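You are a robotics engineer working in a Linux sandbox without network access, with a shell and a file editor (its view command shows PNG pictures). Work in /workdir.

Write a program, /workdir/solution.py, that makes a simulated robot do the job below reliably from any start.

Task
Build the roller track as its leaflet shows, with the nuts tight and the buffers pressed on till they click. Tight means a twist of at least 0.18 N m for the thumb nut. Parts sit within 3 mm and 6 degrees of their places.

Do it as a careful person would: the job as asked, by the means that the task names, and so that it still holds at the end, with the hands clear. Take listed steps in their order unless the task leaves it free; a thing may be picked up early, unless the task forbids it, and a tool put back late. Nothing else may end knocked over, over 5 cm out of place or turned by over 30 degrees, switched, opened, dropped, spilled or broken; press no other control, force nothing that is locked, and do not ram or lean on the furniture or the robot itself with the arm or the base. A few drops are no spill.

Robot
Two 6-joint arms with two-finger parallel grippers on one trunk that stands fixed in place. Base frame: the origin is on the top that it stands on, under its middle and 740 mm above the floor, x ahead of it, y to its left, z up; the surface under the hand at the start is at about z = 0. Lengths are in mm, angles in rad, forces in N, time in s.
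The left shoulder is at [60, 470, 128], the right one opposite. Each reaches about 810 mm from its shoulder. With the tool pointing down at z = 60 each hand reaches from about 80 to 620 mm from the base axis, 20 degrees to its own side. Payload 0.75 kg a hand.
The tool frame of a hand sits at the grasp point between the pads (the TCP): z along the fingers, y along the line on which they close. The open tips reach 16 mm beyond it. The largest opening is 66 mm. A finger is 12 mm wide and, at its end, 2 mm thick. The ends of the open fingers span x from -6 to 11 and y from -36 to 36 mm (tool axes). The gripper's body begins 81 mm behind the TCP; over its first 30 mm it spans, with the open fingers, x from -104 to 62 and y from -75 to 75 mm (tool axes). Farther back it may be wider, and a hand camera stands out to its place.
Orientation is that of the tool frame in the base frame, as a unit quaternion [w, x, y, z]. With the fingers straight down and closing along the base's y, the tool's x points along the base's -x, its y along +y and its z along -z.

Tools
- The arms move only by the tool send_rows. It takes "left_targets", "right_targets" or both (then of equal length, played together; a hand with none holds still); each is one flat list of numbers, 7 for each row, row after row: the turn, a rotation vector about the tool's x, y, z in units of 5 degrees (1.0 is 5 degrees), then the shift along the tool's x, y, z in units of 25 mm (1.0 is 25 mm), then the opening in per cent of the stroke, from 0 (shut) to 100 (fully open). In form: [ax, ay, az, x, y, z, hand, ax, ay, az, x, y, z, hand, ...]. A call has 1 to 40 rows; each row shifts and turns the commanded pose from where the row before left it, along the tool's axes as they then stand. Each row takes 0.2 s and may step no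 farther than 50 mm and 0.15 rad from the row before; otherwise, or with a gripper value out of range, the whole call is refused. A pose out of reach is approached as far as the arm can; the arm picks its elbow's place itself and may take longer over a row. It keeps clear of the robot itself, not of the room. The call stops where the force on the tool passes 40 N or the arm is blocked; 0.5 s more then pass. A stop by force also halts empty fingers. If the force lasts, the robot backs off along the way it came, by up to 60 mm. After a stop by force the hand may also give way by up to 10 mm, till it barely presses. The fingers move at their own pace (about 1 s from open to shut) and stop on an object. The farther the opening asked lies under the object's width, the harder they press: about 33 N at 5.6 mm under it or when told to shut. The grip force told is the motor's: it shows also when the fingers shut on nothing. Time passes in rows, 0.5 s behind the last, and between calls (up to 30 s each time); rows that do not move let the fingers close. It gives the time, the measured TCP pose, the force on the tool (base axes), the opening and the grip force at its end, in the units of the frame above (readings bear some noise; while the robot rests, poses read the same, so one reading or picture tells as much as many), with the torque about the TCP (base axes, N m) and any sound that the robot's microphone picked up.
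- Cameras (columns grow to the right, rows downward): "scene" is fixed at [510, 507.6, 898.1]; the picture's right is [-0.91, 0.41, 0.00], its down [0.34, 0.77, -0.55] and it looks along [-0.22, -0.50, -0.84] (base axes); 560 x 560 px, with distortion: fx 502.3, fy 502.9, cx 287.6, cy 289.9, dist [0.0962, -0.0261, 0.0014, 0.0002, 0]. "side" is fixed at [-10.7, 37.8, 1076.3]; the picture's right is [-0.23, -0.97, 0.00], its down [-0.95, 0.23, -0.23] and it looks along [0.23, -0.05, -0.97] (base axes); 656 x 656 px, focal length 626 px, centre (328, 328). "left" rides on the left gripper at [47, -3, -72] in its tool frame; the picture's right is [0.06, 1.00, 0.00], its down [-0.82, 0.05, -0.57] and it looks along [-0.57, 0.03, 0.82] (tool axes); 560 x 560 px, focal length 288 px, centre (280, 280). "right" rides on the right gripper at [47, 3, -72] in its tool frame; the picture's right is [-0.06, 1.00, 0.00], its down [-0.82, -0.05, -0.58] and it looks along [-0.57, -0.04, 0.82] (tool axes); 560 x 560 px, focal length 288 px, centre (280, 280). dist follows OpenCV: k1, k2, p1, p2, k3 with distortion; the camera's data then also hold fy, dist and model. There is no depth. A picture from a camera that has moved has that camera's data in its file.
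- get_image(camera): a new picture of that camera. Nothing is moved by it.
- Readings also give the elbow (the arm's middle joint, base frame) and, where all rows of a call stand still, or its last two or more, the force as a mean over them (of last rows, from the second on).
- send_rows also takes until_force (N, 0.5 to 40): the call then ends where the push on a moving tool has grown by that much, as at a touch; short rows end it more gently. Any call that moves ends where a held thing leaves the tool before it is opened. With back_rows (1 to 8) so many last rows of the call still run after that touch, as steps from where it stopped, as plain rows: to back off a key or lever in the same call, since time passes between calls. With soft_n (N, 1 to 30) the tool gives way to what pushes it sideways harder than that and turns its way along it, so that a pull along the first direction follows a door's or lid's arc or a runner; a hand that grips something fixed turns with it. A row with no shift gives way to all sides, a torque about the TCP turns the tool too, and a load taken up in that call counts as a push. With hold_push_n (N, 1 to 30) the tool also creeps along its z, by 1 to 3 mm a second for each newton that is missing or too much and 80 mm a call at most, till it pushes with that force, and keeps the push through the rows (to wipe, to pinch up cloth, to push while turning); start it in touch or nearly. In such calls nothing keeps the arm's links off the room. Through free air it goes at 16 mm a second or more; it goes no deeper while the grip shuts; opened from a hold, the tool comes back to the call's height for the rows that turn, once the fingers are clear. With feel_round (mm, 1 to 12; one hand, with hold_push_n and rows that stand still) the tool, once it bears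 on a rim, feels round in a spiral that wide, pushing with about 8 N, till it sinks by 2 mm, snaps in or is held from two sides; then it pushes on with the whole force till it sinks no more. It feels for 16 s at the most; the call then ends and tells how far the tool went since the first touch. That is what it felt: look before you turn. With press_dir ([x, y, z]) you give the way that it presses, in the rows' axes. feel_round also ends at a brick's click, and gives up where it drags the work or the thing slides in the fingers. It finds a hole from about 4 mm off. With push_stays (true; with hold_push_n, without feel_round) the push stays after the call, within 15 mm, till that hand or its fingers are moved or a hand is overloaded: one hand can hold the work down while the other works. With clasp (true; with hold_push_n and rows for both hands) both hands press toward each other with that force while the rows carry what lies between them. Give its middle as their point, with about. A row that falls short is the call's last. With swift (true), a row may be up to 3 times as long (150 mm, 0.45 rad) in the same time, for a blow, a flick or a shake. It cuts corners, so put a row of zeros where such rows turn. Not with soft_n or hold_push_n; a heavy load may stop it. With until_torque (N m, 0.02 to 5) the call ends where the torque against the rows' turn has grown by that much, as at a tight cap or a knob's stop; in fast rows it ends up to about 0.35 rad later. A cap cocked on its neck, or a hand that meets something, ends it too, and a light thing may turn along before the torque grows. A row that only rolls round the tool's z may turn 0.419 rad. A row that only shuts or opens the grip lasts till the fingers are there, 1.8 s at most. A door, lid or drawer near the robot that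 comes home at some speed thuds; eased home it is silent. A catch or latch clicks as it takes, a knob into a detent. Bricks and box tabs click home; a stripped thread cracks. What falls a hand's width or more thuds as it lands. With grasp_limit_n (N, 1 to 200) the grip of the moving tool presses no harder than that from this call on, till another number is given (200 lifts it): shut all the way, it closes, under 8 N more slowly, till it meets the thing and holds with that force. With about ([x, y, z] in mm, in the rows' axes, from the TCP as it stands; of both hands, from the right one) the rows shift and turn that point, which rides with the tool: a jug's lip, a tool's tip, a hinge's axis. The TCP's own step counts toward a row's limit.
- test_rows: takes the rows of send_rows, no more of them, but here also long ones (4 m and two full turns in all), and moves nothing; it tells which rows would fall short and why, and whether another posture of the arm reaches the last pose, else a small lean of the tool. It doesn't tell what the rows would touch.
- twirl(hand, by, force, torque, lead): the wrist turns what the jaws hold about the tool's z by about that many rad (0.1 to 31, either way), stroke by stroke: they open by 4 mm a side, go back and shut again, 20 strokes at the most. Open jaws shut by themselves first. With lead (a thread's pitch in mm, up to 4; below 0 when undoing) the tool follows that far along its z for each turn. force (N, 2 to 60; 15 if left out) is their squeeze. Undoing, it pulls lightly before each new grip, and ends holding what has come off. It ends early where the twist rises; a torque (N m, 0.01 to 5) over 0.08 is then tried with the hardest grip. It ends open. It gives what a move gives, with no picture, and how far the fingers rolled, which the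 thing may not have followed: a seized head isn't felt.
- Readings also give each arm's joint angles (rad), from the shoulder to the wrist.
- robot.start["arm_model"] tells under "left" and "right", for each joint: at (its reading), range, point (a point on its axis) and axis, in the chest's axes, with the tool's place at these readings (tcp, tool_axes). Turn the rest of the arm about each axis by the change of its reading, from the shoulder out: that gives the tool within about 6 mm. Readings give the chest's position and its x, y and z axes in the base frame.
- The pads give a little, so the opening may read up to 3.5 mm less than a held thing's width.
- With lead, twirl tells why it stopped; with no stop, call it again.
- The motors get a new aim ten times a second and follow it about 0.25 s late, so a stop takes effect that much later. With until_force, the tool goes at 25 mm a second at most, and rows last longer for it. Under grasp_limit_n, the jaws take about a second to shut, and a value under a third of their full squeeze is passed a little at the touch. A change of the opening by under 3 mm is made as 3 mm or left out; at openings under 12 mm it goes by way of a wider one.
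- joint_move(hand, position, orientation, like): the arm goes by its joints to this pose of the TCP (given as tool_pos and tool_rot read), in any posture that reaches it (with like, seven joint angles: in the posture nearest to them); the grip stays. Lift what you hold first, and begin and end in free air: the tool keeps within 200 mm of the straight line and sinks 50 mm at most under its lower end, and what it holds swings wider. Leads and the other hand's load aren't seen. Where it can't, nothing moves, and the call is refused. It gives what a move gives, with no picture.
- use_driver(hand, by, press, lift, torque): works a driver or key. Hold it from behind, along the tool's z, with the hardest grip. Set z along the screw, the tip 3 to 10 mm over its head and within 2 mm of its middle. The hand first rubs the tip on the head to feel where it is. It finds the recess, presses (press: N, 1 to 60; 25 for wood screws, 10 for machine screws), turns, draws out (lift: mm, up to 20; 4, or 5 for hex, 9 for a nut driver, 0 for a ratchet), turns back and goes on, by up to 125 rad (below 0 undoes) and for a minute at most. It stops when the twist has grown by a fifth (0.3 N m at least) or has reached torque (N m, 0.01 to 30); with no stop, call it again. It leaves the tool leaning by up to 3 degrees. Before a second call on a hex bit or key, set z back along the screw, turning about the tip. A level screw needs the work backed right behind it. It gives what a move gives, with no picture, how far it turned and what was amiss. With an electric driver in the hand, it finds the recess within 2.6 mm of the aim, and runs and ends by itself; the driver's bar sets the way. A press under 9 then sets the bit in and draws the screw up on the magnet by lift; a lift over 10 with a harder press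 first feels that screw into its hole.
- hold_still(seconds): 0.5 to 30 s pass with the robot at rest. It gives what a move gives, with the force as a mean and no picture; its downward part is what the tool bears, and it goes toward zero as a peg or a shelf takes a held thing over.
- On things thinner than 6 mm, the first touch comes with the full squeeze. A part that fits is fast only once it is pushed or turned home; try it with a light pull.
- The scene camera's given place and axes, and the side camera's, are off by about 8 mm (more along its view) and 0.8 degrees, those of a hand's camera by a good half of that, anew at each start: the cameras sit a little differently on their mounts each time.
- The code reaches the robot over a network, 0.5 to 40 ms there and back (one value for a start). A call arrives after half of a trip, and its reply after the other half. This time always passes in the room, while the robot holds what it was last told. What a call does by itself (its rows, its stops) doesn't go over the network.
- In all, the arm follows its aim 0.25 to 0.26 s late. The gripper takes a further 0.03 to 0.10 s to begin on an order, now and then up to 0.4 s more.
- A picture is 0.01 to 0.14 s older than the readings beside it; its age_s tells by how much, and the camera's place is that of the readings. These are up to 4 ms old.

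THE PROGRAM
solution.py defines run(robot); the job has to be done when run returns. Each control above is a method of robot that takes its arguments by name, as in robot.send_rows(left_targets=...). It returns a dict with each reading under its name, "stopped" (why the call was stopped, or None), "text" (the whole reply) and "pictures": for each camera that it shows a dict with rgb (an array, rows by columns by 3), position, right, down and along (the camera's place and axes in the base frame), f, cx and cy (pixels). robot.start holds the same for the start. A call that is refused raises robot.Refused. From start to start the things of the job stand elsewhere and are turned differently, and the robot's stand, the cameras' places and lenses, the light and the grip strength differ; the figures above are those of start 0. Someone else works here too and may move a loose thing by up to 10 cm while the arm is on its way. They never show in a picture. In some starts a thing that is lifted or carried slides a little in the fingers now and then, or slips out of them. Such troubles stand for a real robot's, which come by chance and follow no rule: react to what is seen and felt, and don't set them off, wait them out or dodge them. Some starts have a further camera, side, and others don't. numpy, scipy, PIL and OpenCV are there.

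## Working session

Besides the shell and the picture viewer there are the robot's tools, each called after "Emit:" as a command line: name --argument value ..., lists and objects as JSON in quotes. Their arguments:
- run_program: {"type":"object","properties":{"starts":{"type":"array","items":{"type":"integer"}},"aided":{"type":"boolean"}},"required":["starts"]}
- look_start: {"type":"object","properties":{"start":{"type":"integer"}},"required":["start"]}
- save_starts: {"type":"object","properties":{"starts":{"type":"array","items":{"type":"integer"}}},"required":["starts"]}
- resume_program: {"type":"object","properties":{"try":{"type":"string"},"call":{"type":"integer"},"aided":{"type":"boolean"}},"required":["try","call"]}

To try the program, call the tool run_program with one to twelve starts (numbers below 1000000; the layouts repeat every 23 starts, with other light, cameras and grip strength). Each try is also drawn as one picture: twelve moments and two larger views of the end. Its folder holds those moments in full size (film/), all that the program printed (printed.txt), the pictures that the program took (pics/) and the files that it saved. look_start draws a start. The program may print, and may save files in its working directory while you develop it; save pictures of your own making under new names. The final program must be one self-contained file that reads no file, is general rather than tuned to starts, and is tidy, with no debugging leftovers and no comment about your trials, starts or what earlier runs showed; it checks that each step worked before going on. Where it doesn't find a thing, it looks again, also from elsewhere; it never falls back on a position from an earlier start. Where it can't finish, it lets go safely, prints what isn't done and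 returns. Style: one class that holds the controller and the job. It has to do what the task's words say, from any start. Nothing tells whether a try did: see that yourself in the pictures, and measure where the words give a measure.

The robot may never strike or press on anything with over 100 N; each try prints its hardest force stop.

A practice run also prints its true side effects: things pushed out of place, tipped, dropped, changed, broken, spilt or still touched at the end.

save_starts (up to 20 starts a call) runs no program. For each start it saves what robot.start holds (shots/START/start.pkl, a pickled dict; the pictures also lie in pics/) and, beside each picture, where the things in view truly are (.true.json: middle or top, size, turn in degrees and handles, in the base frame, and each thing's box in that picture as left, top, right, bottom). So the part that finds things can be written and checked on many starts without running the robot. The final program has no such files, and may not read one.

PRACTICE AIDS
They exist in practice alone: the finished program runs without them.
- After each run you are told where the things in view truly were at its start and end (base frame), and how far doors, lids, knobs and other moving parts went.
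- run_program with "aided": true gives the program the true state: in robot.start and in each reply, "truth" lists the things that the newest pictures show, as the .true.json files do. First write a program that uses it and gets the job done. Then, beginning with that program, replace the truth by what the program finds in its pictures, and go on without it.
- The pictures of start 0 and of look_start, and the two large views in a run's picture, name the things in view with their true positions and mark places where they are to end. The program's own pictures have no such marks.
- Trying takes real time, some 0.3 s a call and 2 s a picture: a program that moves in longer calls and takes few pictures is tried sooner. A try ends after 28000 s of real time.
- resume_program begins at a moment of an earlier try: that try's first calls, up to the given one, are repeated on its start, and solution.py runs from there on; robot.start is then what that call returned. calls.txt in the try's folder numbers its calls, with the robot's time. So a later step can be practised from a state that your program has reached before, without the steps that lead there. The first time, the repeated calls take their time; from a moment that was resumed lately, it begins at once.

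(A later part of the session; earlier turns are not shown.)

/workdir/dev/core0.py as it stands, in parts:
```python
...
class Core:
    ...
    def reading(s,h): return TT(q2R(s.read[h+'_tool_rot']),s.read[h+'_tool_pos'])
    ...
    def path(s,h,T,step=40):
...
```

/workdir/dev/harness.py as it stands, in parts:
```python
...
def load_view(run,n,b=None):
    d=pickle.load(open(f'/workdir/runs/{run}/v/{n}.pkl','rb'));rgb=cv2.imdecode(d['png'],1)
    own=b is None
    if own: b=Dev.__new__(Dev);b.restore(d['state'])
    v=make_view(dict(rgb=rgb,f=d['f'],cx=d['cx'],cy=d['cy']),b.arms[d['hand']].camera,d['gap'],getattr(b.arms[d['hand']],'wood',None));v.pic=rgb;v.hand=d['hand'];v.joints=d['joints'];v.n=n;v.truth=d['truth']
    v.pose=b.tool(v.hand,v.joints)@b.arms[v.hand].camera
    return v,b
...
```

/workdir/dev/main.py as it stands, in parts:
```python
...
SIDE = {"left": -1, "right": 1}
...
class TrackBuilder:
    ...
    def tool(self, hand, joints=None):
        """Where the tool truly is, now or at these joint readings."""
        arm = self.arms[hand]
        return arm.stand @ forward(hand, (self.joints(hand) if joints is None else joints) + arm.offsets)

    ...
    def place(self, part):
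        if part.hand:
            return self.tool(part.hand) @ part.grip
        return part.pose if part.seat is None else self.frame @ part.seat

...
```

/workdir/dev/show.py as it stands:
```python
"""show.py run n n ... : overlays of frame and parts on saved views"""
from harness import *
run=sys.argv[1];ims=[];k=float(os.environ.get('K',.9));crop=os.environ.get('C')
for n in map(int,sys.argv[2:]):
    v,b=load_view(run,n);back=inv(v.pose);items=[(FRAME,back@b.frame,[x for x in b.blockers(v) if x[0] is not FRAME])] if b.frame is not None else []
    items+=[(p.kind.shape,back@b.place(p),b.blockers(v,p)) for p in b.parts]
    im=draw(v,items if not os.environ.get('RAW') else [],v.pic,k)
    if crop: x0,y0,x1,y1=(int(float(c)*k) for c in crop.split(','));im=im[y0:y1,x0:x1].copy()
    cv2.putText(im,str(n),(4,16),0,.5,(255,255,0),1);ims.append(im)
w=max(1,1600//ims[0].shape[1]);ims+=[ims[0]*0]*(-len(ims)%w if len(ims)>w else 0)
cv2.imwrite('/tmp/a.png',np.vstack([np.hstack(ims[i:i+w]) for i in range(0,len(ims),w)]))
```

```bash
cd /workdir/dev; export OMP_NUM_THREADS=1; K=.7 python show.py 032_start202 1260 1270 1272 1282; cat > /tmp/q.py <<'E'
import sys,pickle,os;sys.path.insert(0,'/workdir/dev')
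from harness import *
for n in (1270,1272,1274,1282):
    v,b=load_view('032_start202',n);p=[p for p in b.parts if p.name=='flag'][0];F=b.place(p)
    print(n,v.hand,[(h,(inv(F)@b.tool(h))[:3,3].round(),b.tool(h)[:3,2].round(1),b.reading[h+'_contact_force'],b.reading[h+'_grip_width']) for h in SIDE],[(t['centre'],t['tilt']) for t in v.truth if 'flag' in t['name']])
E
python /tmp/q.py; sed -n '/^def sweep/,/^def /p' main.py; cat /tmp/n.txt
```

```text
1270 right [('left', array([626., -80., 141.]), array([-0., -0., -1.]), [3.2, -0.1, 1.3], 65.9), ('right', array([-75.,  36.,  28.]), array([ 0.1,  0.1, -1. ]), [1.9, 3.4, 1.7], 65.9)] [([244.0, -188.0, 110.0], 0)]
1272 right [('left', array([625., -75., 147.]), array([-0., -0., -1.]), [4.0, -1.1, 0.4], 65.9), ('right', array([19.,  1., 72.]), array([-0. , -0.2, -1. ]), [-3.5, -4.3, -1.8], 20.8)] [([260.0, -178.0, 110.0], 2)]
1274 right [('left', array([625., -75., 147.]), array([-0., -0., -1.]), [3.7, -1.2, 0.2], 65.9), ('right', array([ 97.,  82., 115.]), array([-0.1, -0.3, -1. ]), [-0.9, -3.8, -2.0], 65.9)] [([264.0, -178.0, 110.0], 1)]
1282 right [('left', array([ 608., -103.,  139.]), array([ 0., -0., -1.]), [3.4, 0.5, 1.1], 65.9), ('right', array([  1.,   1., 114.]), array([ 0.,  0., -1.]), [-1.5, -3.5, -3.0], 20.6)] [([267.0, -176.0, 110.0], 0)]
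def sweep(start, end):
    """Postures from one to another, all joints turning evenly, about a centimetre apart."""
    return np.linspace(start, end, int(norm((end - start) * (550, 550, 400, 200, 200, 150)) / 10) + 2)


def paced(hand, postures):
```

View /tmp/a.png

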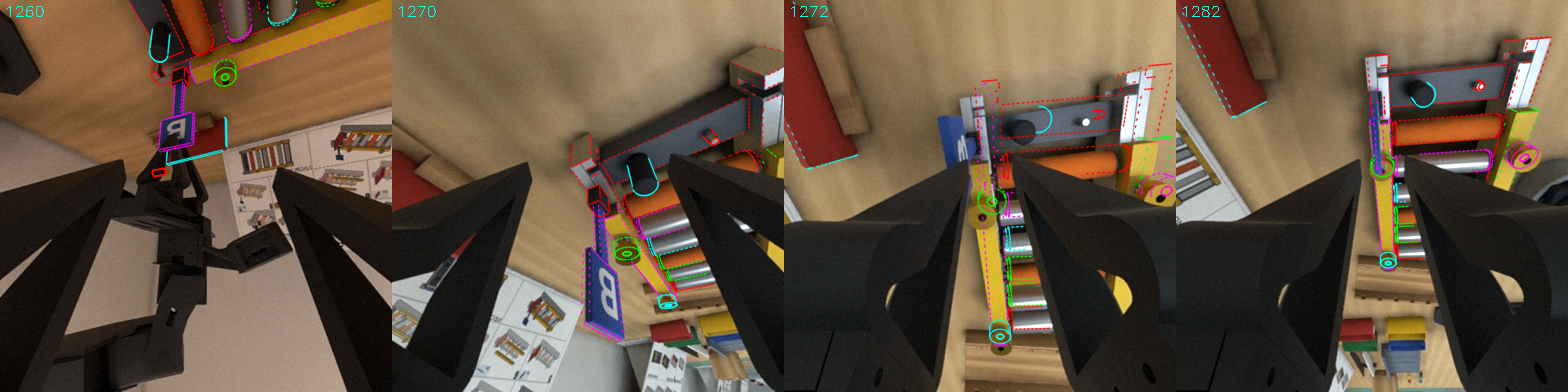

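```bash
cd /workdir/dev; wc -l src/*.py; grep -n "def " src/4_motion.py src/6_planning.py src/5_finding.py src/7_job.py
```

```text
   197 src/1_geometry.py
   300 src/2_shapes.py
   304 src/3_vision.py
   250 src/4_motion.py
   336 src/5_finding.py
   145 src/6_planning.py
   424 src/7_job.py
     4 src/9_end.py
  1960 total
src/4_motion.py:6:    def __init__(self, robot):
src/4_motion.py:21:    def joints(self, hand):
src/4_motion.py:31:    def model(self, hand, errors):
src/4_motion.py:36:    def adopt(self, errors):
src/4_motion.py:41:    def tool(self, hand, joints=None):
src/4_motion.py:46:    def posture(self, hand, pose):
src/4_motion.py:50:    def room(self, hand, pose):
src/4_motion.py:60:    def things(self, *without):
src/4_motion.py:68:    def place(self, part):
src/4_motion.py:73:    def put(self, part, pose):
src/4_motion.py:79:    def body(self, hand, joints, gap, load=None):
src/4_motion.py:88:    def gauge(self, hand, gap, load=None, without=(), berth=0.):
src/4_motion.py:93:        def clearance(joints):
src/4_motion.py:104:    def call(self, control, **arguments):
src/4_motion.py:110:    def send(self, hand, aims, gap=None, rest=0, **options):
src/4_motion.py:133:    def roll(self, hand, angle, step=0.4, **options):
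src/4_motion.py:139:    def feel(self, hand):
src/4_motion.py:147:    def rebase(self, hand):
src/4_motion.py:152:    def ease(self, hand):
src/4_motion.py:160:    def line(self, hand, start, end, step=10.):
src/4_motion.py:166:    def move(self, hand, target, point=PAD, step=15.):
src/4_motion.py:187:    def settle(self, hand, target, point=PAD, within=0.45, span=20.):
src/4_motion.py:199:    def route(self, hand, target, gap, load):
src/4_motion.py:204:        def exits(joints):
src/4_motion.py:216:        def clear(path, first, last):
src/4_motion.py:238:    def travel(self, hand, target, gap=None):
src/4_motion.py:246:    def park(self, hand):
src/6_planning.py:4:    def spot_pose(self, spot):
src/6_planning.py:7:    def stance(self, hand, part, pose, grip):
src/6_planning.py:35:    def choices(self, part):
src/6_planning.py:39:    def stances(self, part, pose, choices):
src/6_planning.py:44:    def best_stance(self, part, pose):
src/6_planning.py:50:    def free_spots(self, part, count=8):
src/6_planning.py:61:    def stopovers(self, part, takers):
src/6_planning.py:78:    def turnovers(self, part):
src/6_planning.py:89:    def relays(self, part, spot, starts, ends):
src/6_planning.py:100:    def plans(self, part, seat):
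src/6_planning.py:121:    def plan(self, part, seat):
src/6_planning.py:130:    def makeshift(self, part):
src/5_finding.py:3:    def look(self, hand, masked=True):
src/5_finding.py:11:    def find_mount(self, hand):
src/5_finding.py:26:    def expect(self, view, frame):
src/5_finding.py:28:        def predict(errors):
src/5_finding.py:36:    def adjust(self, views, frame):
src/5_finding.py:54:    def vantage(self, hand, point, yaw, pitch, roll, away):
src/5_finding.py:66:    def heading(self, hand, point):
src/5_finding.py:69:    def spot_frame(self, view, error):
src/5_finding.py:80:    def find_frame(self, hands, error):
src/5_finding.py:90:    def calibrate(self):
src/5_finding.py:123:    def assembly(self):
src/5_finding.py:128:    def blockers(self, view, without=None, loose=False):
src/5_finding.py:136:    def fit_frame(self, view, pose, moved):
src/5_finding.py:143:    def fit_part(self, view, name, pose, sigmas, without=None, doubt=0.):
src/5_finding.py:159:    def weigh(self, part, fits):
src/5_finding.py:166:    def fits_there(self, kind, pose, without=None, margin=-5):
src/5_finding.py:172:    def sightings(self, view, name, rests, without=None):
src/5_finding.py:183:    def rummage(self, view, part):
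src/5_finding.py:199:    def on_table(self, point):
src/5_finding.py:204:    def find_leaflet(self, views):
src/5_finding.py:224:    def find_walls(self, views):
src/5_finding.py:231:    def glance(self, point, yaw=0, pitch=18, away=215):
src/5_finding.py:240:    def glances(self, wishes):
src/5_finding.py:246:    def take_stock(self, views):
src/5_finding.py:269:    def survey(self, views):
src/5_finding.py:279:    def identify(self, view, part):
src/5_finding.py:293:    def search(self, part):
src/5_finding.py:311:    def find_hole(self, part):
src/5_finding.py:321:    def search_frame(self):
src/7_job.py:4:    def lenience(self):
src/7_job.py:8:    def sense_frame(self, view):
src/7_job.py:21:    def sense_part(self, view, part, tilt=0.005):
src/7_job.py:33:    def sense_grip(self, view, part):
src/7_job.py:44:    def post_witness(self, hand, part, pose):
src/7_job.py:52:    def witnesses(self, hand, part):
src/7_job.py:57:    def sense_face(self, part):
src/7_job.py:66:    def holding(self, hand, part):
src/7_job.py:71:    def check_hold(self, part):
src/7_job.py:75:    def grasp(self, part, stance):
src/7_job.py:96:    def release(self, hand, part):
src/7_job.py:103:    def pick(self, part, stance):
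src/7_job.py:109:    def hand_over(self, part, plan):
src/7_job.py:122:    def taker(self, part, plan):
src/7_job.py:126:    def aim_at(self, part, spot, height, aside=(0, 0)):
src/7_job.py:133:    def height(self, part, spot):
src/7_job.py:138:    def sense_held(self, part, spot):
src/7_job.py:151:    def set_in(self, part, spot):
src/7_job.py:184:    def entered(self, part, spot):
src/7_job.py:191:    def lower(self, part, spot, height):
src/7_job.py:200:    def push_home(self, part, spot):
src/7_job.py:214:    def press_on(self, part, spot):
src/7_job.py:223:    def roll_room(self, hand, part):
src/7_job.py:236:    def screw_on(self, part, spot):
src/7_job.py:264:    def centre_on(self, hand, part):
src/7_job.py:274:    def tighten(self, hand):
src/7_job.py:287:    def leave(self, part, spot, last):
src/7_job.py:309:    def sits(self, part, seat, above, aside):
src/7_job.py:317:    def recover(self, part):
src/7_job.py:330:    def advance(self, part, seat):
src/7_job.py:357:    def choose(self, name, seat):
src/7_job.py:359:        def rank(part):
src/7_job.py:368:    def mount(self, name, seat):
src/7_job.py:382:    def prepare(self):
src/7_job.py:391:    def put_aside(self, part):
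src/7_job.py:404:    def finish(self):
src/7_job.py:416:    def build(self):
```

```bash
cd /workdir/dev; cat src/4_motion.py
```

```text
# ------------------------------------------------------------------------------------------------------- the job

class TrackBuilder:
    """Drives both arms and does the job. A step that goes wrong raises RuntimeError and is tried anew."""

    def __init__(self, robot):
        self.robot, self.reading = robot, robot.start
        self.arms = {hand: Record(aim=self.joints(hand), slack=np.zeros(6), gap=STROKE, load=None, span=0, wood=None,
                                  mount=CAMERA[hand], mount_doubt=np.diag([4, 4, 4, 0.015, 0.015, 0.015]) ** 2)
                     for hand in SIDE}
        self.errors, self.mishaps = np.zeros(39), (RuntimeError, robot.Refused)
        self.frame, self.parts, self.clicked = None, [], False
        self.attempt, self.failures, self.frame_lost = None, [], False
        self.fixtures = {"robot": (ROBOT, np.eye(4)), "walls": (walls(-585, 690), np.eye(4)),
                         "leaflet": (solid(boxes=[((0, -400, 0), (4, 250, 305))]), shift(500, 0, 0) @ LEAFLET_LEAN),
                         "unseen": (solid(boxes=[((-100, -800, 0), (800, 800, 128))]), np.eye(4))}
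        self.adopt(self.errors)

    # ---- where the arms are

    def joints(self, hand):
        """The joint angles as read, made finer with the pose that is read beside them."""
        joints = np.delete(self.reading[hand + "_joint angles"], 2)
        pose, weights = forward(hand, joints), np.repeat([1 / 0.15, 1 / 0.0012], 3)
        read = Rotation.from_quat(np.roll(self.reading[hand + "_tool_rot"], -1))
        miss = np.r_[self.reading[hand + "_tool_pos"] - pose[:3, 3],
                     (read * Rotation.from_matrix(pose[:3, :3].T)).as_rotvec()]
        effect = jacobian(hand, joints) * weights[:, None]
        return joints + np.linalg.solve(effect.T @ effect + np.eye(6) / 0.0007 ** 2, effect.T @ (miss * weights))

    def model(self, hand, errors):
        """An arm's joint offsets, its camera's pose on the tool and the error of its stand."""
        own, foot = errors[:36].reshape(2, 18)[int(hand == "right")], shift(SHOULDER[hand] - 48 * Z)
        return own[:6], twist(own[6:12]) @ self.arms[hand].mount, foot @ twist(own[12:]) @ inv(foot)

    def adopt(self, errors):
        self.errors = errors
        for hand, arm in self.arms.items():
            arm.offsets, arm.camera, arm.stand = self.model(hand, errors)

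    def tool(self, hand, joints=None):
        """Where the tool truly is, now or at these joint readings."""
        arm = self.arms[hand]
        return arm.stand @ forward(hand, (self.joints(hand) if joints is None else joints) + arm.offsets)

    def posture(self, hand, pose):
        """The joint readings at which the tool truly has this pose."""
        return inverse(hand, inv(self.arms[hand].stand) @ pose) - self.arms[hand].offsets

    def room(self, hand, pose):
        """How far a pose is within reach, as an angle; below zero it is out of reach or too near the arm's foot."""
        joints = self.posture(hand, pose)
        body = pose[:3, 3] - 100 * pose[:3, 2] - SHOULDER[hand]
        out = norm(body[:2])
        foot = 166 + 22 * abs(pose[:2, 1] @ body[:2]) / out - 0.3 * max(body[2] + 10, 0)
        return min(joint_room(joints), joint_room(joints + self.arms[hand].offsets) + 0.05, (out - foot) / 100)

    # ---- what is in the way

    def things(self, *without):
        """Shapes and poses of all that stands on the table."""
        lying = [part for part in self.parts
                 if part.hand is None and not part.lost and all(part is not other for other in without)]
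        return ([(FRAME, self.frame)] * (self.frame is not None) + list(self.fixtures.values())
                + [(part.kind.shape, self.place(part)) for part in lying]
                + [part.holder for part in self.parts if part.holder])

    def place(self, part):
        if part.hand:
            return self.tool(part.hand) @ part.grip
        return part.pose if part.seat is None else self.frame @ part.seat

    def put(self, part, pose):
        """Note where a part lies; one that lies on the frame goes where the frame goes."""
        local = inv(self.frame) @ pose
        riding = (abs(local[:2, 3]) < (168, 87)).all() and local[2, 3] > 30
        part.pose, part.seat, part.hand = pose, local if riding else None, None

    def body(self, hand, joints, gap, load=None):
        """Balls that cover the gripper, the forearm and a load, in the base frame."""
        balls = gripper_balls(round(gap))
        if load is not None:
            balls = np.r_[balls, carried(load.grip, load.kind.balls)]
        pose, _, points = chain(hand, joints + self.arms[hand].offsets)
        forearm = np.c_[np.linspace(points[3], points[2], 6)[1:], [42, 42, 42, 55, 76]]
        return np.r_[carried(self.arms[hand].stand @ pose, balls), forearm]

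    def gauge(self, hand, gap, load=None, without=(), berth=0.):
        """A function that tells how far a posture keeps from the table, the things on it and the other arm."""
        things = [(shape, inv(pose)) for shape, pose in self.things(*without)]
        other = self.body(OTHER[hand], self.joints(OTHER[hand]), self.reading[OTHER[hand] + "_grip_width"])

        def clearance(joints):
            balls = self.body(hand, joints, gap, load)
            elbow = chain(hand, joints)[2][2]
            upper_arm = np.c_[np.linspace(SHOULDER[hand], elbow, 6)[:4], [50] * 4]
            gaps = [balls[:, 2]] + [distance(shape, apply(back, balls[:, :3])) for shape, back in things]
            return min((np.min(gaps, 0) - balls[:, 3]).min(), apart(balls[:-5], upper_arm), apart(balls, other) - berth)

        return clearance

    # ---- moving

    def call(self, control, **arguments):
        self.reading = getattr(self.robot, control)(**arguments)
        self.clicked = self.clicked or any("heard" in line and ("snap" in line or "click" in line)
                                           for line in self.reading["text"].splitlines())
        return self.reading["stopped"]

    def send(self, hand, aims, gap=None, rest=0, **options):
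        """Aim the joints at these angles, a row for each, then rest for some rows.

        Tells whether a twist that was asked for ended the call. Any other stop is a mishap.
        """
        arm = self.arms[hand]
        arm.gap = arm.gap if gap is None else min(gap, STROKE)
        aims = [arm.aim, *aims]
        poses = [forward(hand, aim) for aim in aims]
        steps = [untwist(inv(one) @ two) for one, two in zip(poses, poses[1:])] + [np.zeros(6)] * rest
        rows = np.round([[*step[3:] / (5 * DEG), *step[:3] / 25, arm.gap / STROKE * 100] for step in steps], 7)
        for change in np.diff(aims, axis=0):
            arm.slack = np.clip(arm.slack + change / PLAY, -1, 1)
        arm.aim = aims[-1]
        for piece in np.array_split(rows, -(-len(rows) // 40)):
            stopped = self.call("send_rows", **{hand + "_targets": piece.ravel().tolist()}, **options)
            if stopped or "out of reach" in self.reading["text"]:
                arm.aim, arm.slack = self.joints(hand), np.zeros(6)
                if "until_torque" in options and "torque grew" in self.reading["text"]:
                    return True
                raise RuntimeError(f"the {hand} arm was stopped: {stopped or 'out of reach'}")
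        return False

    def roll(self, hand, angle, step=0.4, **options):
        """Turn the tool about its own axis by the last joint alone; clockwise is positive when it points down."""
        aim = self.arms[hand].aim
        aims = np.linspace(aim, aim + SIDE[hand] * angle * LAST_JOINT, int(abs(angle) / step) + 2)
        return self.send(hand, aims[1:], **options)

    def feel(self, hand):
        """Press down lightly and feel round in a small spiral, till what the hand holds sinks."""
        self.ease(hand)
        self.call("send_rows", **{hand + "_targets": [0] * 7}, hold_push_n=6, feel_round=2,
                  press_dir=(-forward(hand, self.joints(hand))[2, :3]).tolist())
        self.arms[hand].slack = np.zeros(6)
        self.rebase(hand)

    def rebase(self, hand):
        """In free air the aim leads the joints by their friction alone; this keeps errors from adding up."""
        arm = self.arms[hand]
        arm.aim = self.joints(hand) + SAG + arm.slack * PLAY

    def ease(self, hand):
        """Take off the push with which the arm bears on something."""
        arm, now = self.arms[hand], self.joints(hand)
        lag = np.clip(arm.aim - now, SAG - PLAY, SAG + PLAY)
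        if abs(arm.aim - now - lag).max() > 0.003:
            self.send(hand, np.linspace(arm.aim, now + lag, 3)[1:])
            arm.slack = (lag - SAG) / PLAY

    def line(self, hand, start, end, step=10.):
        """Postures along the straight way between two poses, without the first."""
        way = untwist(inv(start) @ end)
        count = int(max(norm(way[:3]), 250 * norm(way[3:])) / step) + 1
        return [self.posture(hand, between(start, end, k / count)) for k in range(1, count + 1)]

    def move(self, hand, target, point=PAD, step=15.):
        """Take a point of the tool precisely to its place at a pose nearby.

        Each joint is led by the lag that friction gives it. Where a joint would have to turn back by a hair,
        which it does unevenly, it stays and the others make up for it.
        """
        arm, now = self.arms[hand], self.joints(hand)
        path = np.array(self.line(hand, self.tool(hand), target, step))
        need, options = path[-1] - now, []
        effect = jacobian(hand, now, point) * np.array([1, 1, 0.35, 60, 60, 70])[:, None]
        for free in grid(*[(1, 0)] * 6):
            change = free * np.linalg.lstsq(effect * free, effect @ need, rcond=1e-4)[0]
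            lead = free * (np.sign(change) - arm.slack) * PLAY * 0.8
            options.append((norm(effect @ (change - need)) ** 2 + norm(0.22 * effect * lead) ** 2, change, lead))
        _, change, lead = min(options, key=FIRST)
        aims = np.clip(arm.aim - now, SAG - PLAY - 0.012, SAG + PLAY + 0.012) + lead + [now, *(path + change - need)]
        self.send(hand, [*aims[1:-1], 0.25 * aims[-2] + 0.75 * aims[-1], aims[-1]] if abs(need).max() > 0.015
                  else aims[-1:])
        turned = self.joints(hand) - now
        arm.slack = np.where((abs(turned) > 0.001) & (turned * change > 0), np.sign(turned), arm.slack)

    def settle(self, hand, target, point=PAD, within=0.45, span=20.):
        """Move till a point of the tool, and what reaches a span beyond it, is within so many mm over its place,
        or till the tool bears on something. Gives the rest of the way."""
        for _ in range(8):
            self.move(hand, target, point)
            error = target @ inv(self.tool(hand))
            miss = apply(target, point) - apply(self.tool(hand), point)
            there = norm([*miss[:2], span * error[1, 0]]) < within and -within - 1 < miss[2] < within + 2.5
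            if there or self.reading[hand + "_contact_force"][2] > 12:
                break
        return miss

    def route(self, hand, target, gap, load):
        """Legs of postures that lead to a pose clear of everything, with a wide margin if that can be had."""
        gauge = self.gauge(hand, gap, load)
        clearance = functools.lru_cache(None)(lambda joints: gauge(np.array(joints)))

        def exits(joints):
            pose, ways = self.tool(hand, joints), [[[joints]]]
            for lift in (20, 45, 80, 120):
                for end in (shift(Z * lift) @ pose, pose @ shift(Z * -lift))[:1 + (load is None)]:
                    leg = [joints, *self.line(hand, pose, end)]
                    if min(map(joint_room, leg)) > -0.03:
                        ways.append([leg])
            for leg, in ways[:3]:
                for high, share in ((RAISED, 0.3), (RAISED, 0.6), (RAISED, 1), (TUCKED, 1)):
                    ways.append([leg, sweep(leg[-1], leg[-1] + share * (np.r_[joints[0], high, joints[5]] - leg[-1]))])
            return ways

        def clear(path, first, last):
            index = 0
            while index < len(path):
                spare = clearance(tuple(path[index])) - min(margin, first + margin / 7 * index - 2.5,
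                                                            last + margin / 7 * (len(path) - 1 - index) - 2.5)
                if spare < 0:
                    return False
                index += 1 + int(spare / 15)
            return True

        start, goal = self.joints(hand), self.posture(hand, target)
        first, last = gauge(start), gauge(goal)
        for margin in (15, 9, 4):
            outs = [way for way in exits(start) if clear(np.vstack(way), first, np.inf)]
            ins = [way for way in exits(goal) if clear(np.vstack(way), last, np.inf)]
            routes = [[*out, sweep(out[-1][-1], back[-1][-1]), *[leg[::-1] for leg in back[::-1]]]
                      for out in outs for back in ins]
            for legs in sorted(routes, key=lambda legs: sum(map(len, legs))):
                if clear(np.vstack(legs), first, last):
                    return legs
        raise RuntimeError(f"the {hand} arm has no clear way")

    def travel(self, hand, target, gap=None):
        """Go to a pose by a way that is clear."""
        arm = self.arms[hand]
        legs = self.route(hand, target, arm.span if arm.load else max(arm.gap, gap or 0), arm.load)
        self.ease(hand)
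        self.send(hand, [legs[0][0] + HIGH, *(aim + HIGH for leg in legs for aim in paced(hand, leg))], gap)
        self.rebase(hand)

    def park(self, hand):
        resting = np.r_[0.15, RAISED, 0]
        if abs(self.joints(hand) - resting).max() > 0.1:
            self.travel(hand, self.tool(hand, resting))
```

```bash
cd /workdir/dev; cat src/7_job.py src/9_end.py
```

```text
    # ---- measuring up close

    def lenience(self):
        """How much poorer a fit may be after mishaps, so that bad light can't block a step for good."""
        return min(0.025 * max(part.mishaps for part in self.parts), 0.1)

    def sense_frame(self, view):
        """Measure the frame anew in a view, so that a nudge or an error of the arm doesn't count."""
        fit = self.fit_frame(view, upright(self.frame), 1.5)
        if fit.count >= 20:
            far = self.fit_frame(view, upright(self.frame), 12) if fit.score < 0.78 else fit
            if far.count >= 50 and far.score > max(fit.score + 0.08, 0.61):
                fit = far
            if fit.score < 0.61 - self.lenience():
                self.frame_lost = True
                raise RuntimeError("the frame isn't where it was")
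            self.frame = view.pose @ fit.pose
        return fit

    def sense_part(self, view, part, tilt=0.005):
        """Measure a part anew where it lies."""
        pose, swing = self.place(part), np.clip(2.5 / part.kind.shape.high.max(), 0.015, 0.06)
        if part.name == "thumb nut" and abs(pose[2, 2]) > 0.95:
            swing = 1e-3
        fit = self.fit_part(view, part.name, pose, [2, 2, 1, tilt, tilt, swing], part, part.doubt)
        if not (fit.likely and fit.margin > -self.lenience()):
            part.lost = True
            raise RuntimeError(f"the {part.name} isn't where it was")
        self.put(part, fit.pose)
        self.weigh(part, [fit])

    def sense_grip(self, view, part):
        """Measure how a part sits in the fingers. They squash a rubber buffer till its pin fills it."""
        gap = self.reading[part.hand + "_grip_width"]
        squash = np.interp(gap, (17, 19, 19.6), (0.88, 0.91, 1.015)) if part.name == "buffer" else 1
        seen = inv(view.pose) @ self.tool(part.hand) @ np.diag([1, squash, 1, 1])
        doubt = spread([1.2, 0.2, 1.2, 0.004, 0.025, 0.004], inv(part.grip) @ shift(PAD))
        fit = relocate(view, part.kind.shape, seen @ part.grip, doubt, self.blockers(view, part))
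        if fit.score > 0.55 and fit.count > 15:
            part.grip = inv(seen) @ fit.pose
        return fit

    def post_witness(self, hand, part, pose):
        """Bring the free hand to where it sees the face of a flat part, of which the holding hand sees the edge."""
        heading = self.heading(hand, pose[:3, 3])
        slant = (np.arctan2(*pose[1::-1, 1]) / DEG - heading + 90) % 180 - 90
        with contextlib.suppress(*self.mishaps):
            yaw, above = heading + slant - np.clip(slant, -25, 25), apply(pose, Z * (part.kind.shape.high[2] + 40))
            self.travel(hand, self.vantage(hand, above, yaw, -28, 0, 140), STROKE)

    def witnesses(self, hand, part):
        """Whether a hand's camera is near a flat part and before its face."""
        eye = (inv(self.place(part)) @ self.tool(hand) @ self.arms[hand].camera)[:3, 3]
        return part.name in HOLDERS and norm(eye) < min(340, 3 * abs(eye[1]))

    def sense_face(self, part):
        """Measure a grip with the free hand's camera, against the frame as the holding hand has seen it."""
        view, frame = self.look(OTHER[part.hand]), self.frame
        self.sense_frame(view)
        view.pose, self.frame = frame @ inv(self.frame) @ view.pose, frame
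        self.sense_grip(view, part)

    # ---- handling

    def holding(self, hand, part):
        """Whether the fingers' gap is the part's width, less what the pads and a rubber buffer give."""
        give = 7.5 if part.name == "buffer" else 4
        return -give < self.reading[hand + "_grip_width"] - self.arms[hand].span < 2

    def check_hold(self, part):
        if not self.holding(part.hand, part):
            raise RuntimeError(f"the {part.name} slipped out")

    def grasp(self, part, stance):
        """Close the fingers on a part, after a look at it from two distances."""
        hand, arm, self.attempt = stance.hand, self.arms[stance.hand], stance
        hold, arm.span = inv(self.place(part)) @ stance.tool, breadth(part, stance.grip)
        self.travel(hand, stance.tool @ STANDOFF, arm.span + part.play)
        for back, within in ((22, 1.2), (0, 0.8)):
            self.sense_part(self.look(hand), part)
            if offset(stance.tool, part.pose @ hold) > 8:
                self.attempt = None
                raise RuntimeError(f"the {part.name} lies differently than planned for")
            miss = self.settle(hand, part.pose @ hold @ shift(Z * -back), within=within)
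        if norm(miss) > 4:
            raise RuntimeError(f"the fingers can't get round the {part.name}")
        slip = untwist(inv(self.tool(hand) @ shift(PAD)) @ part.pose @ hold @ shift(PAD))
        self.send(hand, [], 0, rest=1, grasp_limit_n=HARD_GRIP)
        if not self.holding(hand, part):
            self.send(hand, [], arm.span + part.play, rest=1)
            raise RuntimeError(f"the fingers missed the {part.name}")
        part.hand, part.doubt, arm.load = hand, 0., part
        part.grip = shift(PAD) @ twist(slip * (1, 0, 1, 0, 1, 0)) @ inv(shift(PAD)) @ stance.grip

    def release(self, hand, part):
        """Open the fingers and draw them back."""
        self.arms[hand].load = None
        self.ease(hand)
        self.send(hand, [], self.arms[hand].span + part.play, rest=1)
        self.move(hand, self.tool(hand) @ STANDOFF, step=12)

    def pick(self, part, stance):
        self.park(OTHER[stance.hand])
        self.grasp(part, stance)
        self.move(stance.hand, shift(Z * part.kind.lift) @ self.tool(stance.hand), step=8)
        self.check_hold(part)

    def hand_over(self, part, plan):
        giver, self.attempt = part.hand, plan.giver
        self.travel(giver, plan.giver.tool)
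        self.check_hold(part)
        self.sense_grip(self.look(giver), part)
        self.put(part, self.place(part))
        try:
            self.grasp(part, self.taker(part, plan))
        finally:
            part.hand, part.lost = part.hand or giver, False
        self.release(giver, part)
        self.park(giver)

    def taker(self, part, plan):
        return Record(hand=plan.taker.hand, grip=plan.taker.grip,
                      tool=part.pose @ inv(plan.giver.tool @ plan.giver.grip) @ plan.taker.tool)

    def aim_at(self, part, spot, height, aside=(0, 0)):
        """The tool pose that holds a part so high over a spot, and the part's foot in the tool's axes."""
        goal, now = self.spot_pose(spot), self.place(part)
        same = min(part.kind.alike, key=lambda same: offset(goal @ same, now))
        tool = shift(Z * height + goal[:3, :2] @ aside) @ goal @ same @ inv(part.grip)
        return tool, apply(inv(goal @ same @ inv(part.grip)), goal[:3, 3] + Z * part.kind.shape.low[2])

    def height(self, part, spot):
        """How far a part is above a spot; for a long one, at its higher end."""
        pose, length = self.place(part), part.kind.shape.high[0]
        return pose[2, 3] - self.spot_pose(spot)[2, 3] + (length > 50) * 0.7 * length * abs(pose[2, 0])

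    def sense_held(self, part, spot):
        """Measure a held part, and the frame if that is where it is to go."""
        self.check_hold(part)
        view, before = self.look(part.hand), (self.frame, part.grip)
        self.sense_grip(view, part)
        if spot.seat is not None:
            self.sense_frame(view)
            if self.witnesses(OTHER[part.hand], part):
                self.sense_face(part)
        if offset(before[0], self.frame) > 8 or offset(before[1], part.grip) > 8:
            self.attempt = None
            raise RuntimeError(f"the {part.name} or the frame has shifted")

    def set_in(self, part, spot):
        """Bring a held part over its spot, line it up by sight and lower it; where it catches, try a little aside."""
        hand, kind = part.hand, part.kind
        stance = self.attempt = self.stance(hand, part, self.spot_pose(spot), part.grip)
        if stance is None:
            raise RuntimeError(f"the {part.name} can't be set down as it is held")
        self.park(OTHER[hand])
        self.travel(hand, shift(Z * kind.lift) @ stance.tool)
        if spot.seat is None:
            self.sense_held(part, spot)
            self.settle(hand, *self.aim_at(part, spot, 6), within=2)
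            return
        if part.name in HOLDERS:
            self.post_witness(OTHER[hand], part, self.spot_pose(spot))
        span = 0.8 * kind.shape.high[0]
        for aside in NUDGES:
            if part.name == "rail":
                peeks = (self.aim_at(part, spot, kind.lift, (0, y))[0] for y in (-25, 25))     # it hides its studs
                self.move(hand, max(peeks, key=lambda peek: self.room(hand, peek)))
            for above, within in ((8, 1.2), (3, 0.5)):
                self.sense_held(part, spot)
                self.settle(hand, *self.aim_at(part, spot, kind.depth + above, aside), within, span)
            for step in (15, 4):
                goal = max(self.height(part, spot) - step, kind.depth - 7, kind.loose - 2)
                self.move(hand, *self.aim_at(part, spot, goal, aside))
                self.sense_held(part, spot)
                if self.entered(part, spot):
                    return
            self.move(hand, *self.aim_at(part, spot, kind.depth + 12))
        if part.name == "buffer":
            part.grip, part.pose, part.evidence = part.grip @ END_OVER, part.pose @ END_OVER, 1.
        raise RuntimeError(f"the {part.name} won't go in")

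    def entered(self, part, spot):
        """Whether a part has begun to go into its place. A nut sinks hardly at all, but its stud's tip centres it."""
        height, depth = self.height(part, spot), part.kind.depth
        if part.name == "thumb nut":
            return height < depth + 0.5 and norm((self.place(part) - self.spot_pose(spot))[:2, 3]) < 1.4
        return height < depth - 4

    def lower(self, part, spot, height):
        """Lower a held part by short steps till it is down to a height or catches. Tells whether it got there."""
        stalls = 0
        while stalls < 2 and self.height(part, spot) > height + 0.6:
            before = self.place(part)[2, 3] - self.spot_pose(spot)[2, 3]
            self.move(part.hand, *self.aim_at(part, spot, max(before - 6, height - 1.5)), step=8)
            stalls += self.place(part)[2, 3] - self.spot_pose(spot)[2, 3] > before - 1
        return self.height(part, spot) < height + 3.5

    def push_home(self, part, spot):
        """Lower a part till it rests, and make a buffer or a nut fast. Tells whether that worked."""
        if spot.seat is None:
            return self.lower(part, spot, 0)
        if part.kind.loose:
            self.lower(part, spot, part.kind.loose - 0.5)
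            return self.press_on(part, spot) if part.name == "buffer" else self.screw_on(part, spot)
        for _ in range(3):
            if self.lower(part, spot, 0):
                break
            self.feel(part.hand)
            self.sense_held(part, spot)
        return True

    def press_on(self, part, spot):
        """Press harder and harder till the click is heard."""
        hand = part.hand
        for depth in range(3, 30, 3):
            if self.clicked or self.reading[hand + "_contact_force"][2] > 33:
                break
            self.move(hand, *self.aim_at(part, spot, -depth), step=3)
        return self.clicked

    def roll_room(self, hand, part):
        """Between which angles the last joint can roll a hand that is on a nut, counted clockwise."""
        joints = self.posture(hand, shift(Z * 10) @ self.tool(hand))
        clearance = self.gauge(hand, part.kind.width + part.kind.play, without=(part,))
        ends = [SIDE[hand] * joints[5]] * 2
        for end, step in enumerate((-0.1, 0.1)):
            while (ends[end] + step) * np.sign(step) < 2.85:
                joints[5] = SIDE[hand] * (ends[end] + step)
                if clearance(joints) < 4 or self.room(hand, self.tool(hand, joints)) < 0:
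                    break
                ends[end] += step
        return ends

    def screw_on(self, part, spot):
        """Run a nut down stroke by stroke with a light grip, then tighten it. Tells whether it is tight."""
        hand, kind, seated, turned = part.hand, part.kind, False, 0
        first, last = self.roll_room(hand, part)
        if last - first < 1.2:
            raise RuntimeError("there is no room to turn the nut")
        stroke = 4 / max(norm(part.grip[:2, 3]), 0.1)       # a nut that is held off the axis swings round
        self.ease(hand)
        self.move(hand, shift(Z * -1.5) @ self.tool(hand))
        while turned < (85 if self.height(part, spot) < kind.loose - 1 else 25):
            height, stroke = self.height(part, spot), min(stroke, last - SIDE[hand] * self.joints(hand)[5])
            if not (seated and height < 2.5):
                self.send(hand, [], 0, rest=1, grasp_limit_n=RUNNING_GRIP)
                seated = self.roll(hand, stroke, 0.4 if height > 2.5 else 0.2, until_torque=0.11)
            elif self.tighten(hand):
                return True
            else:
                seated = False
            self.put(part, shift(Z * (height - 0.5)) @ self.spot_pose(spot))
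            if not self.holding(hand, part):
                raise RuntimeError("the fingers slid off the nut")
            self.arms[hand].load = None
            self.send(hand, [], kind.width + kind.play, rest=1)
            self.roll(hand, first - SIDE[hand] * self.joints(hand)[5])
            self.centre_on(hand, part)
            turned, stroke = turned + max(stroke, 1), last - first
        return False

    def centre_on(self, hand, part):
        """Look at a nut between the open fingers, and bring the tool's axis onto its own."""
        view, before = self.look(hand), self.place(part)
        self.sense_frame(view)
        self.sense_part(view, part)
        if norm((part.pose - before)[:2, 3]) > 6:
            raise RuntimeError("the nut or the frame has shifted")
        goal = shift(part.pose[:3, 3] + Z) @ facing(upright(self.tool(hand) @ NUT_HOLD)) @ inv(NUT_HOLD)
        self.settle(hand, goal, NUT_HOLD[:3, 3], within=0.8, span=1)

    def tighten(self, hand):
        """Grip hard and turn by a hair at a time till the wrist's twist is enough. Tells whether it was."""
        self.send(hand, [], 0, rest=1, grasp_limit_n=HARD_GRIP)
        twists, turned = [0, 0], 0
        while turned < 1.05 and sum(each > TIGHT - 0.04 for each in twists) < 6:
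            step = 0.035 if twists[-1] < 0.15 else 0.015
            self.roll(hand, step, rest=2)
            twists.append(-forward(hand, self.joints(hand))[:3, 2] @ self.reading[hand + "_wrist_torque"])
            turned += step
            if min(twists[-2:]) > TIGHT:
                return True
        return sorted(twists)[-3] > TIGHT - 0.04

    def leave(self, part, spot, last):
        """Push a part home, let go of it and look where it has ended. One that clicked or is tight is home."""
        hand, fast = part.hand, False
        try:
            fast = self.push_home(part, spot)
        finally:
            sink = self.place(part)[2, 3] - self.spot_pose(spot)[2, 3] if self.height(part, spot) < 4 else 0
            self.put(part, shift(Z * -sink) @ self.place(part))
            if last and part.kind.loose and (fast or self.clicked and part.name == "buffer"):
                part.seat, part.done = spot.seat, True
            self.release(hand, part)
        witnessed = last and self.witnesses(OTHER[hand], part)
        view = self.look(OTHER[hand] if witnessed else hand)
        if spot.seat is not None:
            self.sense_frame(view)
        if not part.done:
            self.sense_part(view, part, 0.02 if witnessed else 0.005)
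            if last and not (fast and self.sits(part, spot.seat, part.kind.leeway, part.kind.leeway)):
                raise RuntimeError(f"the {part.name} isn't home")
        if last:
            part.seat, part.done = spot.seat, True

    def sits(self, part, seat, above, aside):
        """Whether a part stands straight in a seat, no more than so far above its place and beside it."""
        miss, pose = (inv(self.frame @ seat) @ self.place(part)), self.place(part)
        tilt = abs(pose[2, 0]) if "roller" in part.name else norm(miss[2, :2])
        return norm(miss[:2, 3]) < aside and -aside < miss[2, 3] < above and tilt < 2 * aside * DEG

    # ---- the steps

    def recover(self, part):
        """After a mishap, see what the hands still hold and get the empty ones clear."""
        if self.attempt:
            self.failures.append(self.attempt)
        part.mishaps, self.attempt = part.mishaps + 1, None
        if part.hand and not self.holding(part.hand, part):
            self.arms[part.hand].load, part.lost = None, True
            self.put(part, self.place(part))
        for hand, arm in self.arms.items():
            if arm.load is None and self.tool(hand)[2, 3] < 130:
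                with contextlib.suppress(*self.mishaps):
                    self.move(hand, self.tool(hand) @ shift(Z * -35), step=10)

    def advance(self, part, seat):
        """Bring a part to its seat, or to a stop on the way there."""
        kind = part.kind
        if self.frame_lost or part.lost:
            self.search_frame()
        if part.lost:
            self.search(part)
        if part.hand is None and (self.sits(part, seat, kind.depth, 6) if kind.loose
                                  else part.mishaps % 3 and self.sits(part, seat, kind.depth - 1, kind.leeway)):
            stance = self.best_stance(part, self.place(part))
            self.park(OTHER[stance.hand])
            self.grasp(part, stance)
            if part.name in HOLDERS:
                self.post_witness(OTHER[stance.hand], part, self.frame @ seat)
            return self.leave(part, Record(seat=seat), True)
        if part.name == "buffer" and part.hand is None:
            self.find_hole(part)
        plan, self.clicked = self.plan(part, seat), False
        if plan is None:
            return self.put_aside(part) if part.hand else self.pick(part, self.makeshift(part))
        if part.hand is None:
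            self.pick(part, plan.stance)
        if plan.spot.air:
            return self.hand_over(part, plan)
        self.set_in(part, plan.spot)
        return self.leave(part, plan.spot, plan.spot.seat is seat)

    def choose(self, name, seat):
        """The part for a seat: one that is in a hand, lost or at the seat already, or else the nearest."""
        def rank(part):
            away = norm((self.place(part) - self.frame @ seat)[:, 3])
            return part.hand is None, not part.lost, away > 30, part.mishaps // 2, away

        if all(part.done for part in self.parts if part.name == name):
            self.parts.append(new_part(name, shift(*LOOKOUTS.mean(0), 0)))
            self.parts[-1].lost, self.parts[-1].holder = True, None
        return min((part for part in self.parts if part.name == name and not part.done), key=rank)

    def mount(self, name, seat):
        """Fill a seat with a part of this name, trying anew after each mishap."""
        for _ in range(20):
            part = self.choose(name, seat)
            try:
                self.advance(part, seat)
                self.attempt, part.mishaps = None, 0
            except self.mishaps as mishap:
                print(f"trying again: {mishap}")
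                self.recover(part)
            if part.done:
                return
        raise RuntimeError(f"a {name} couldn't be fitted")

    def prepare(self):
        for hand in ("right", "left"):
            self.park(hand)
            self.find_mount(hand)
        views = self.calibrate() or self.calibrate()
        if views is None:
            raise RuntimeError("the arms can't be calibrated")
        self.survey(views)

    def put_aside(self, part):
        """Lay a held part down on a free patch of the table, or let it go as low over one as the hand gets."""
        lowest = sorted(part.kind.rests + part.kind.falls, key=lambda rest: rest[1])
        for above, (lying, height, *_), point, spin in itertools.product(
                (0, 8, 25), lowest, self.free_spots(part), spins(Z, 8)):
            spot = Record(seat=None, pose=shift(point + Z * (height + above)) @ spin @ lying)
            if not part.hand:
                return
            if self.fits_there(part.kind, spot.pose) and self.stance(part.hand, part, spot.pose, part.grip):
                with contextlib.suppress(*self.mishaps):
                    self.set_in(part, spot)
                    self.leave(part, spot, False)

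    def finish(self):
        """Let go of everything, raise the hands and tell what is left to do."""
        for hand, arm in self.arms.items():
            if arm.load:
                self.put_aside(arm.load)
            with contextlib.suppress(*self.mishaps):
                self.park(hand)
        for name, kind in KINDS.items():
            missing = kind.count - sum(part.done for part in self.parts if part.name == name)
            if missing:
                print(f"not done: {missing} x {name}")

    def build(self):
        try:
            self.prepare()
            for name, seats in STEPS.items():
                for seat in sorted(seats, key=lambda seat: (self.frame @ seat)[1, 3]):
                    self.mount(name, seat)
        except Exception as trouble:
            print(f"giving up: {trouble}")
        self.finish()


def run(robot):
    TrackBuilder(robot).build()
```

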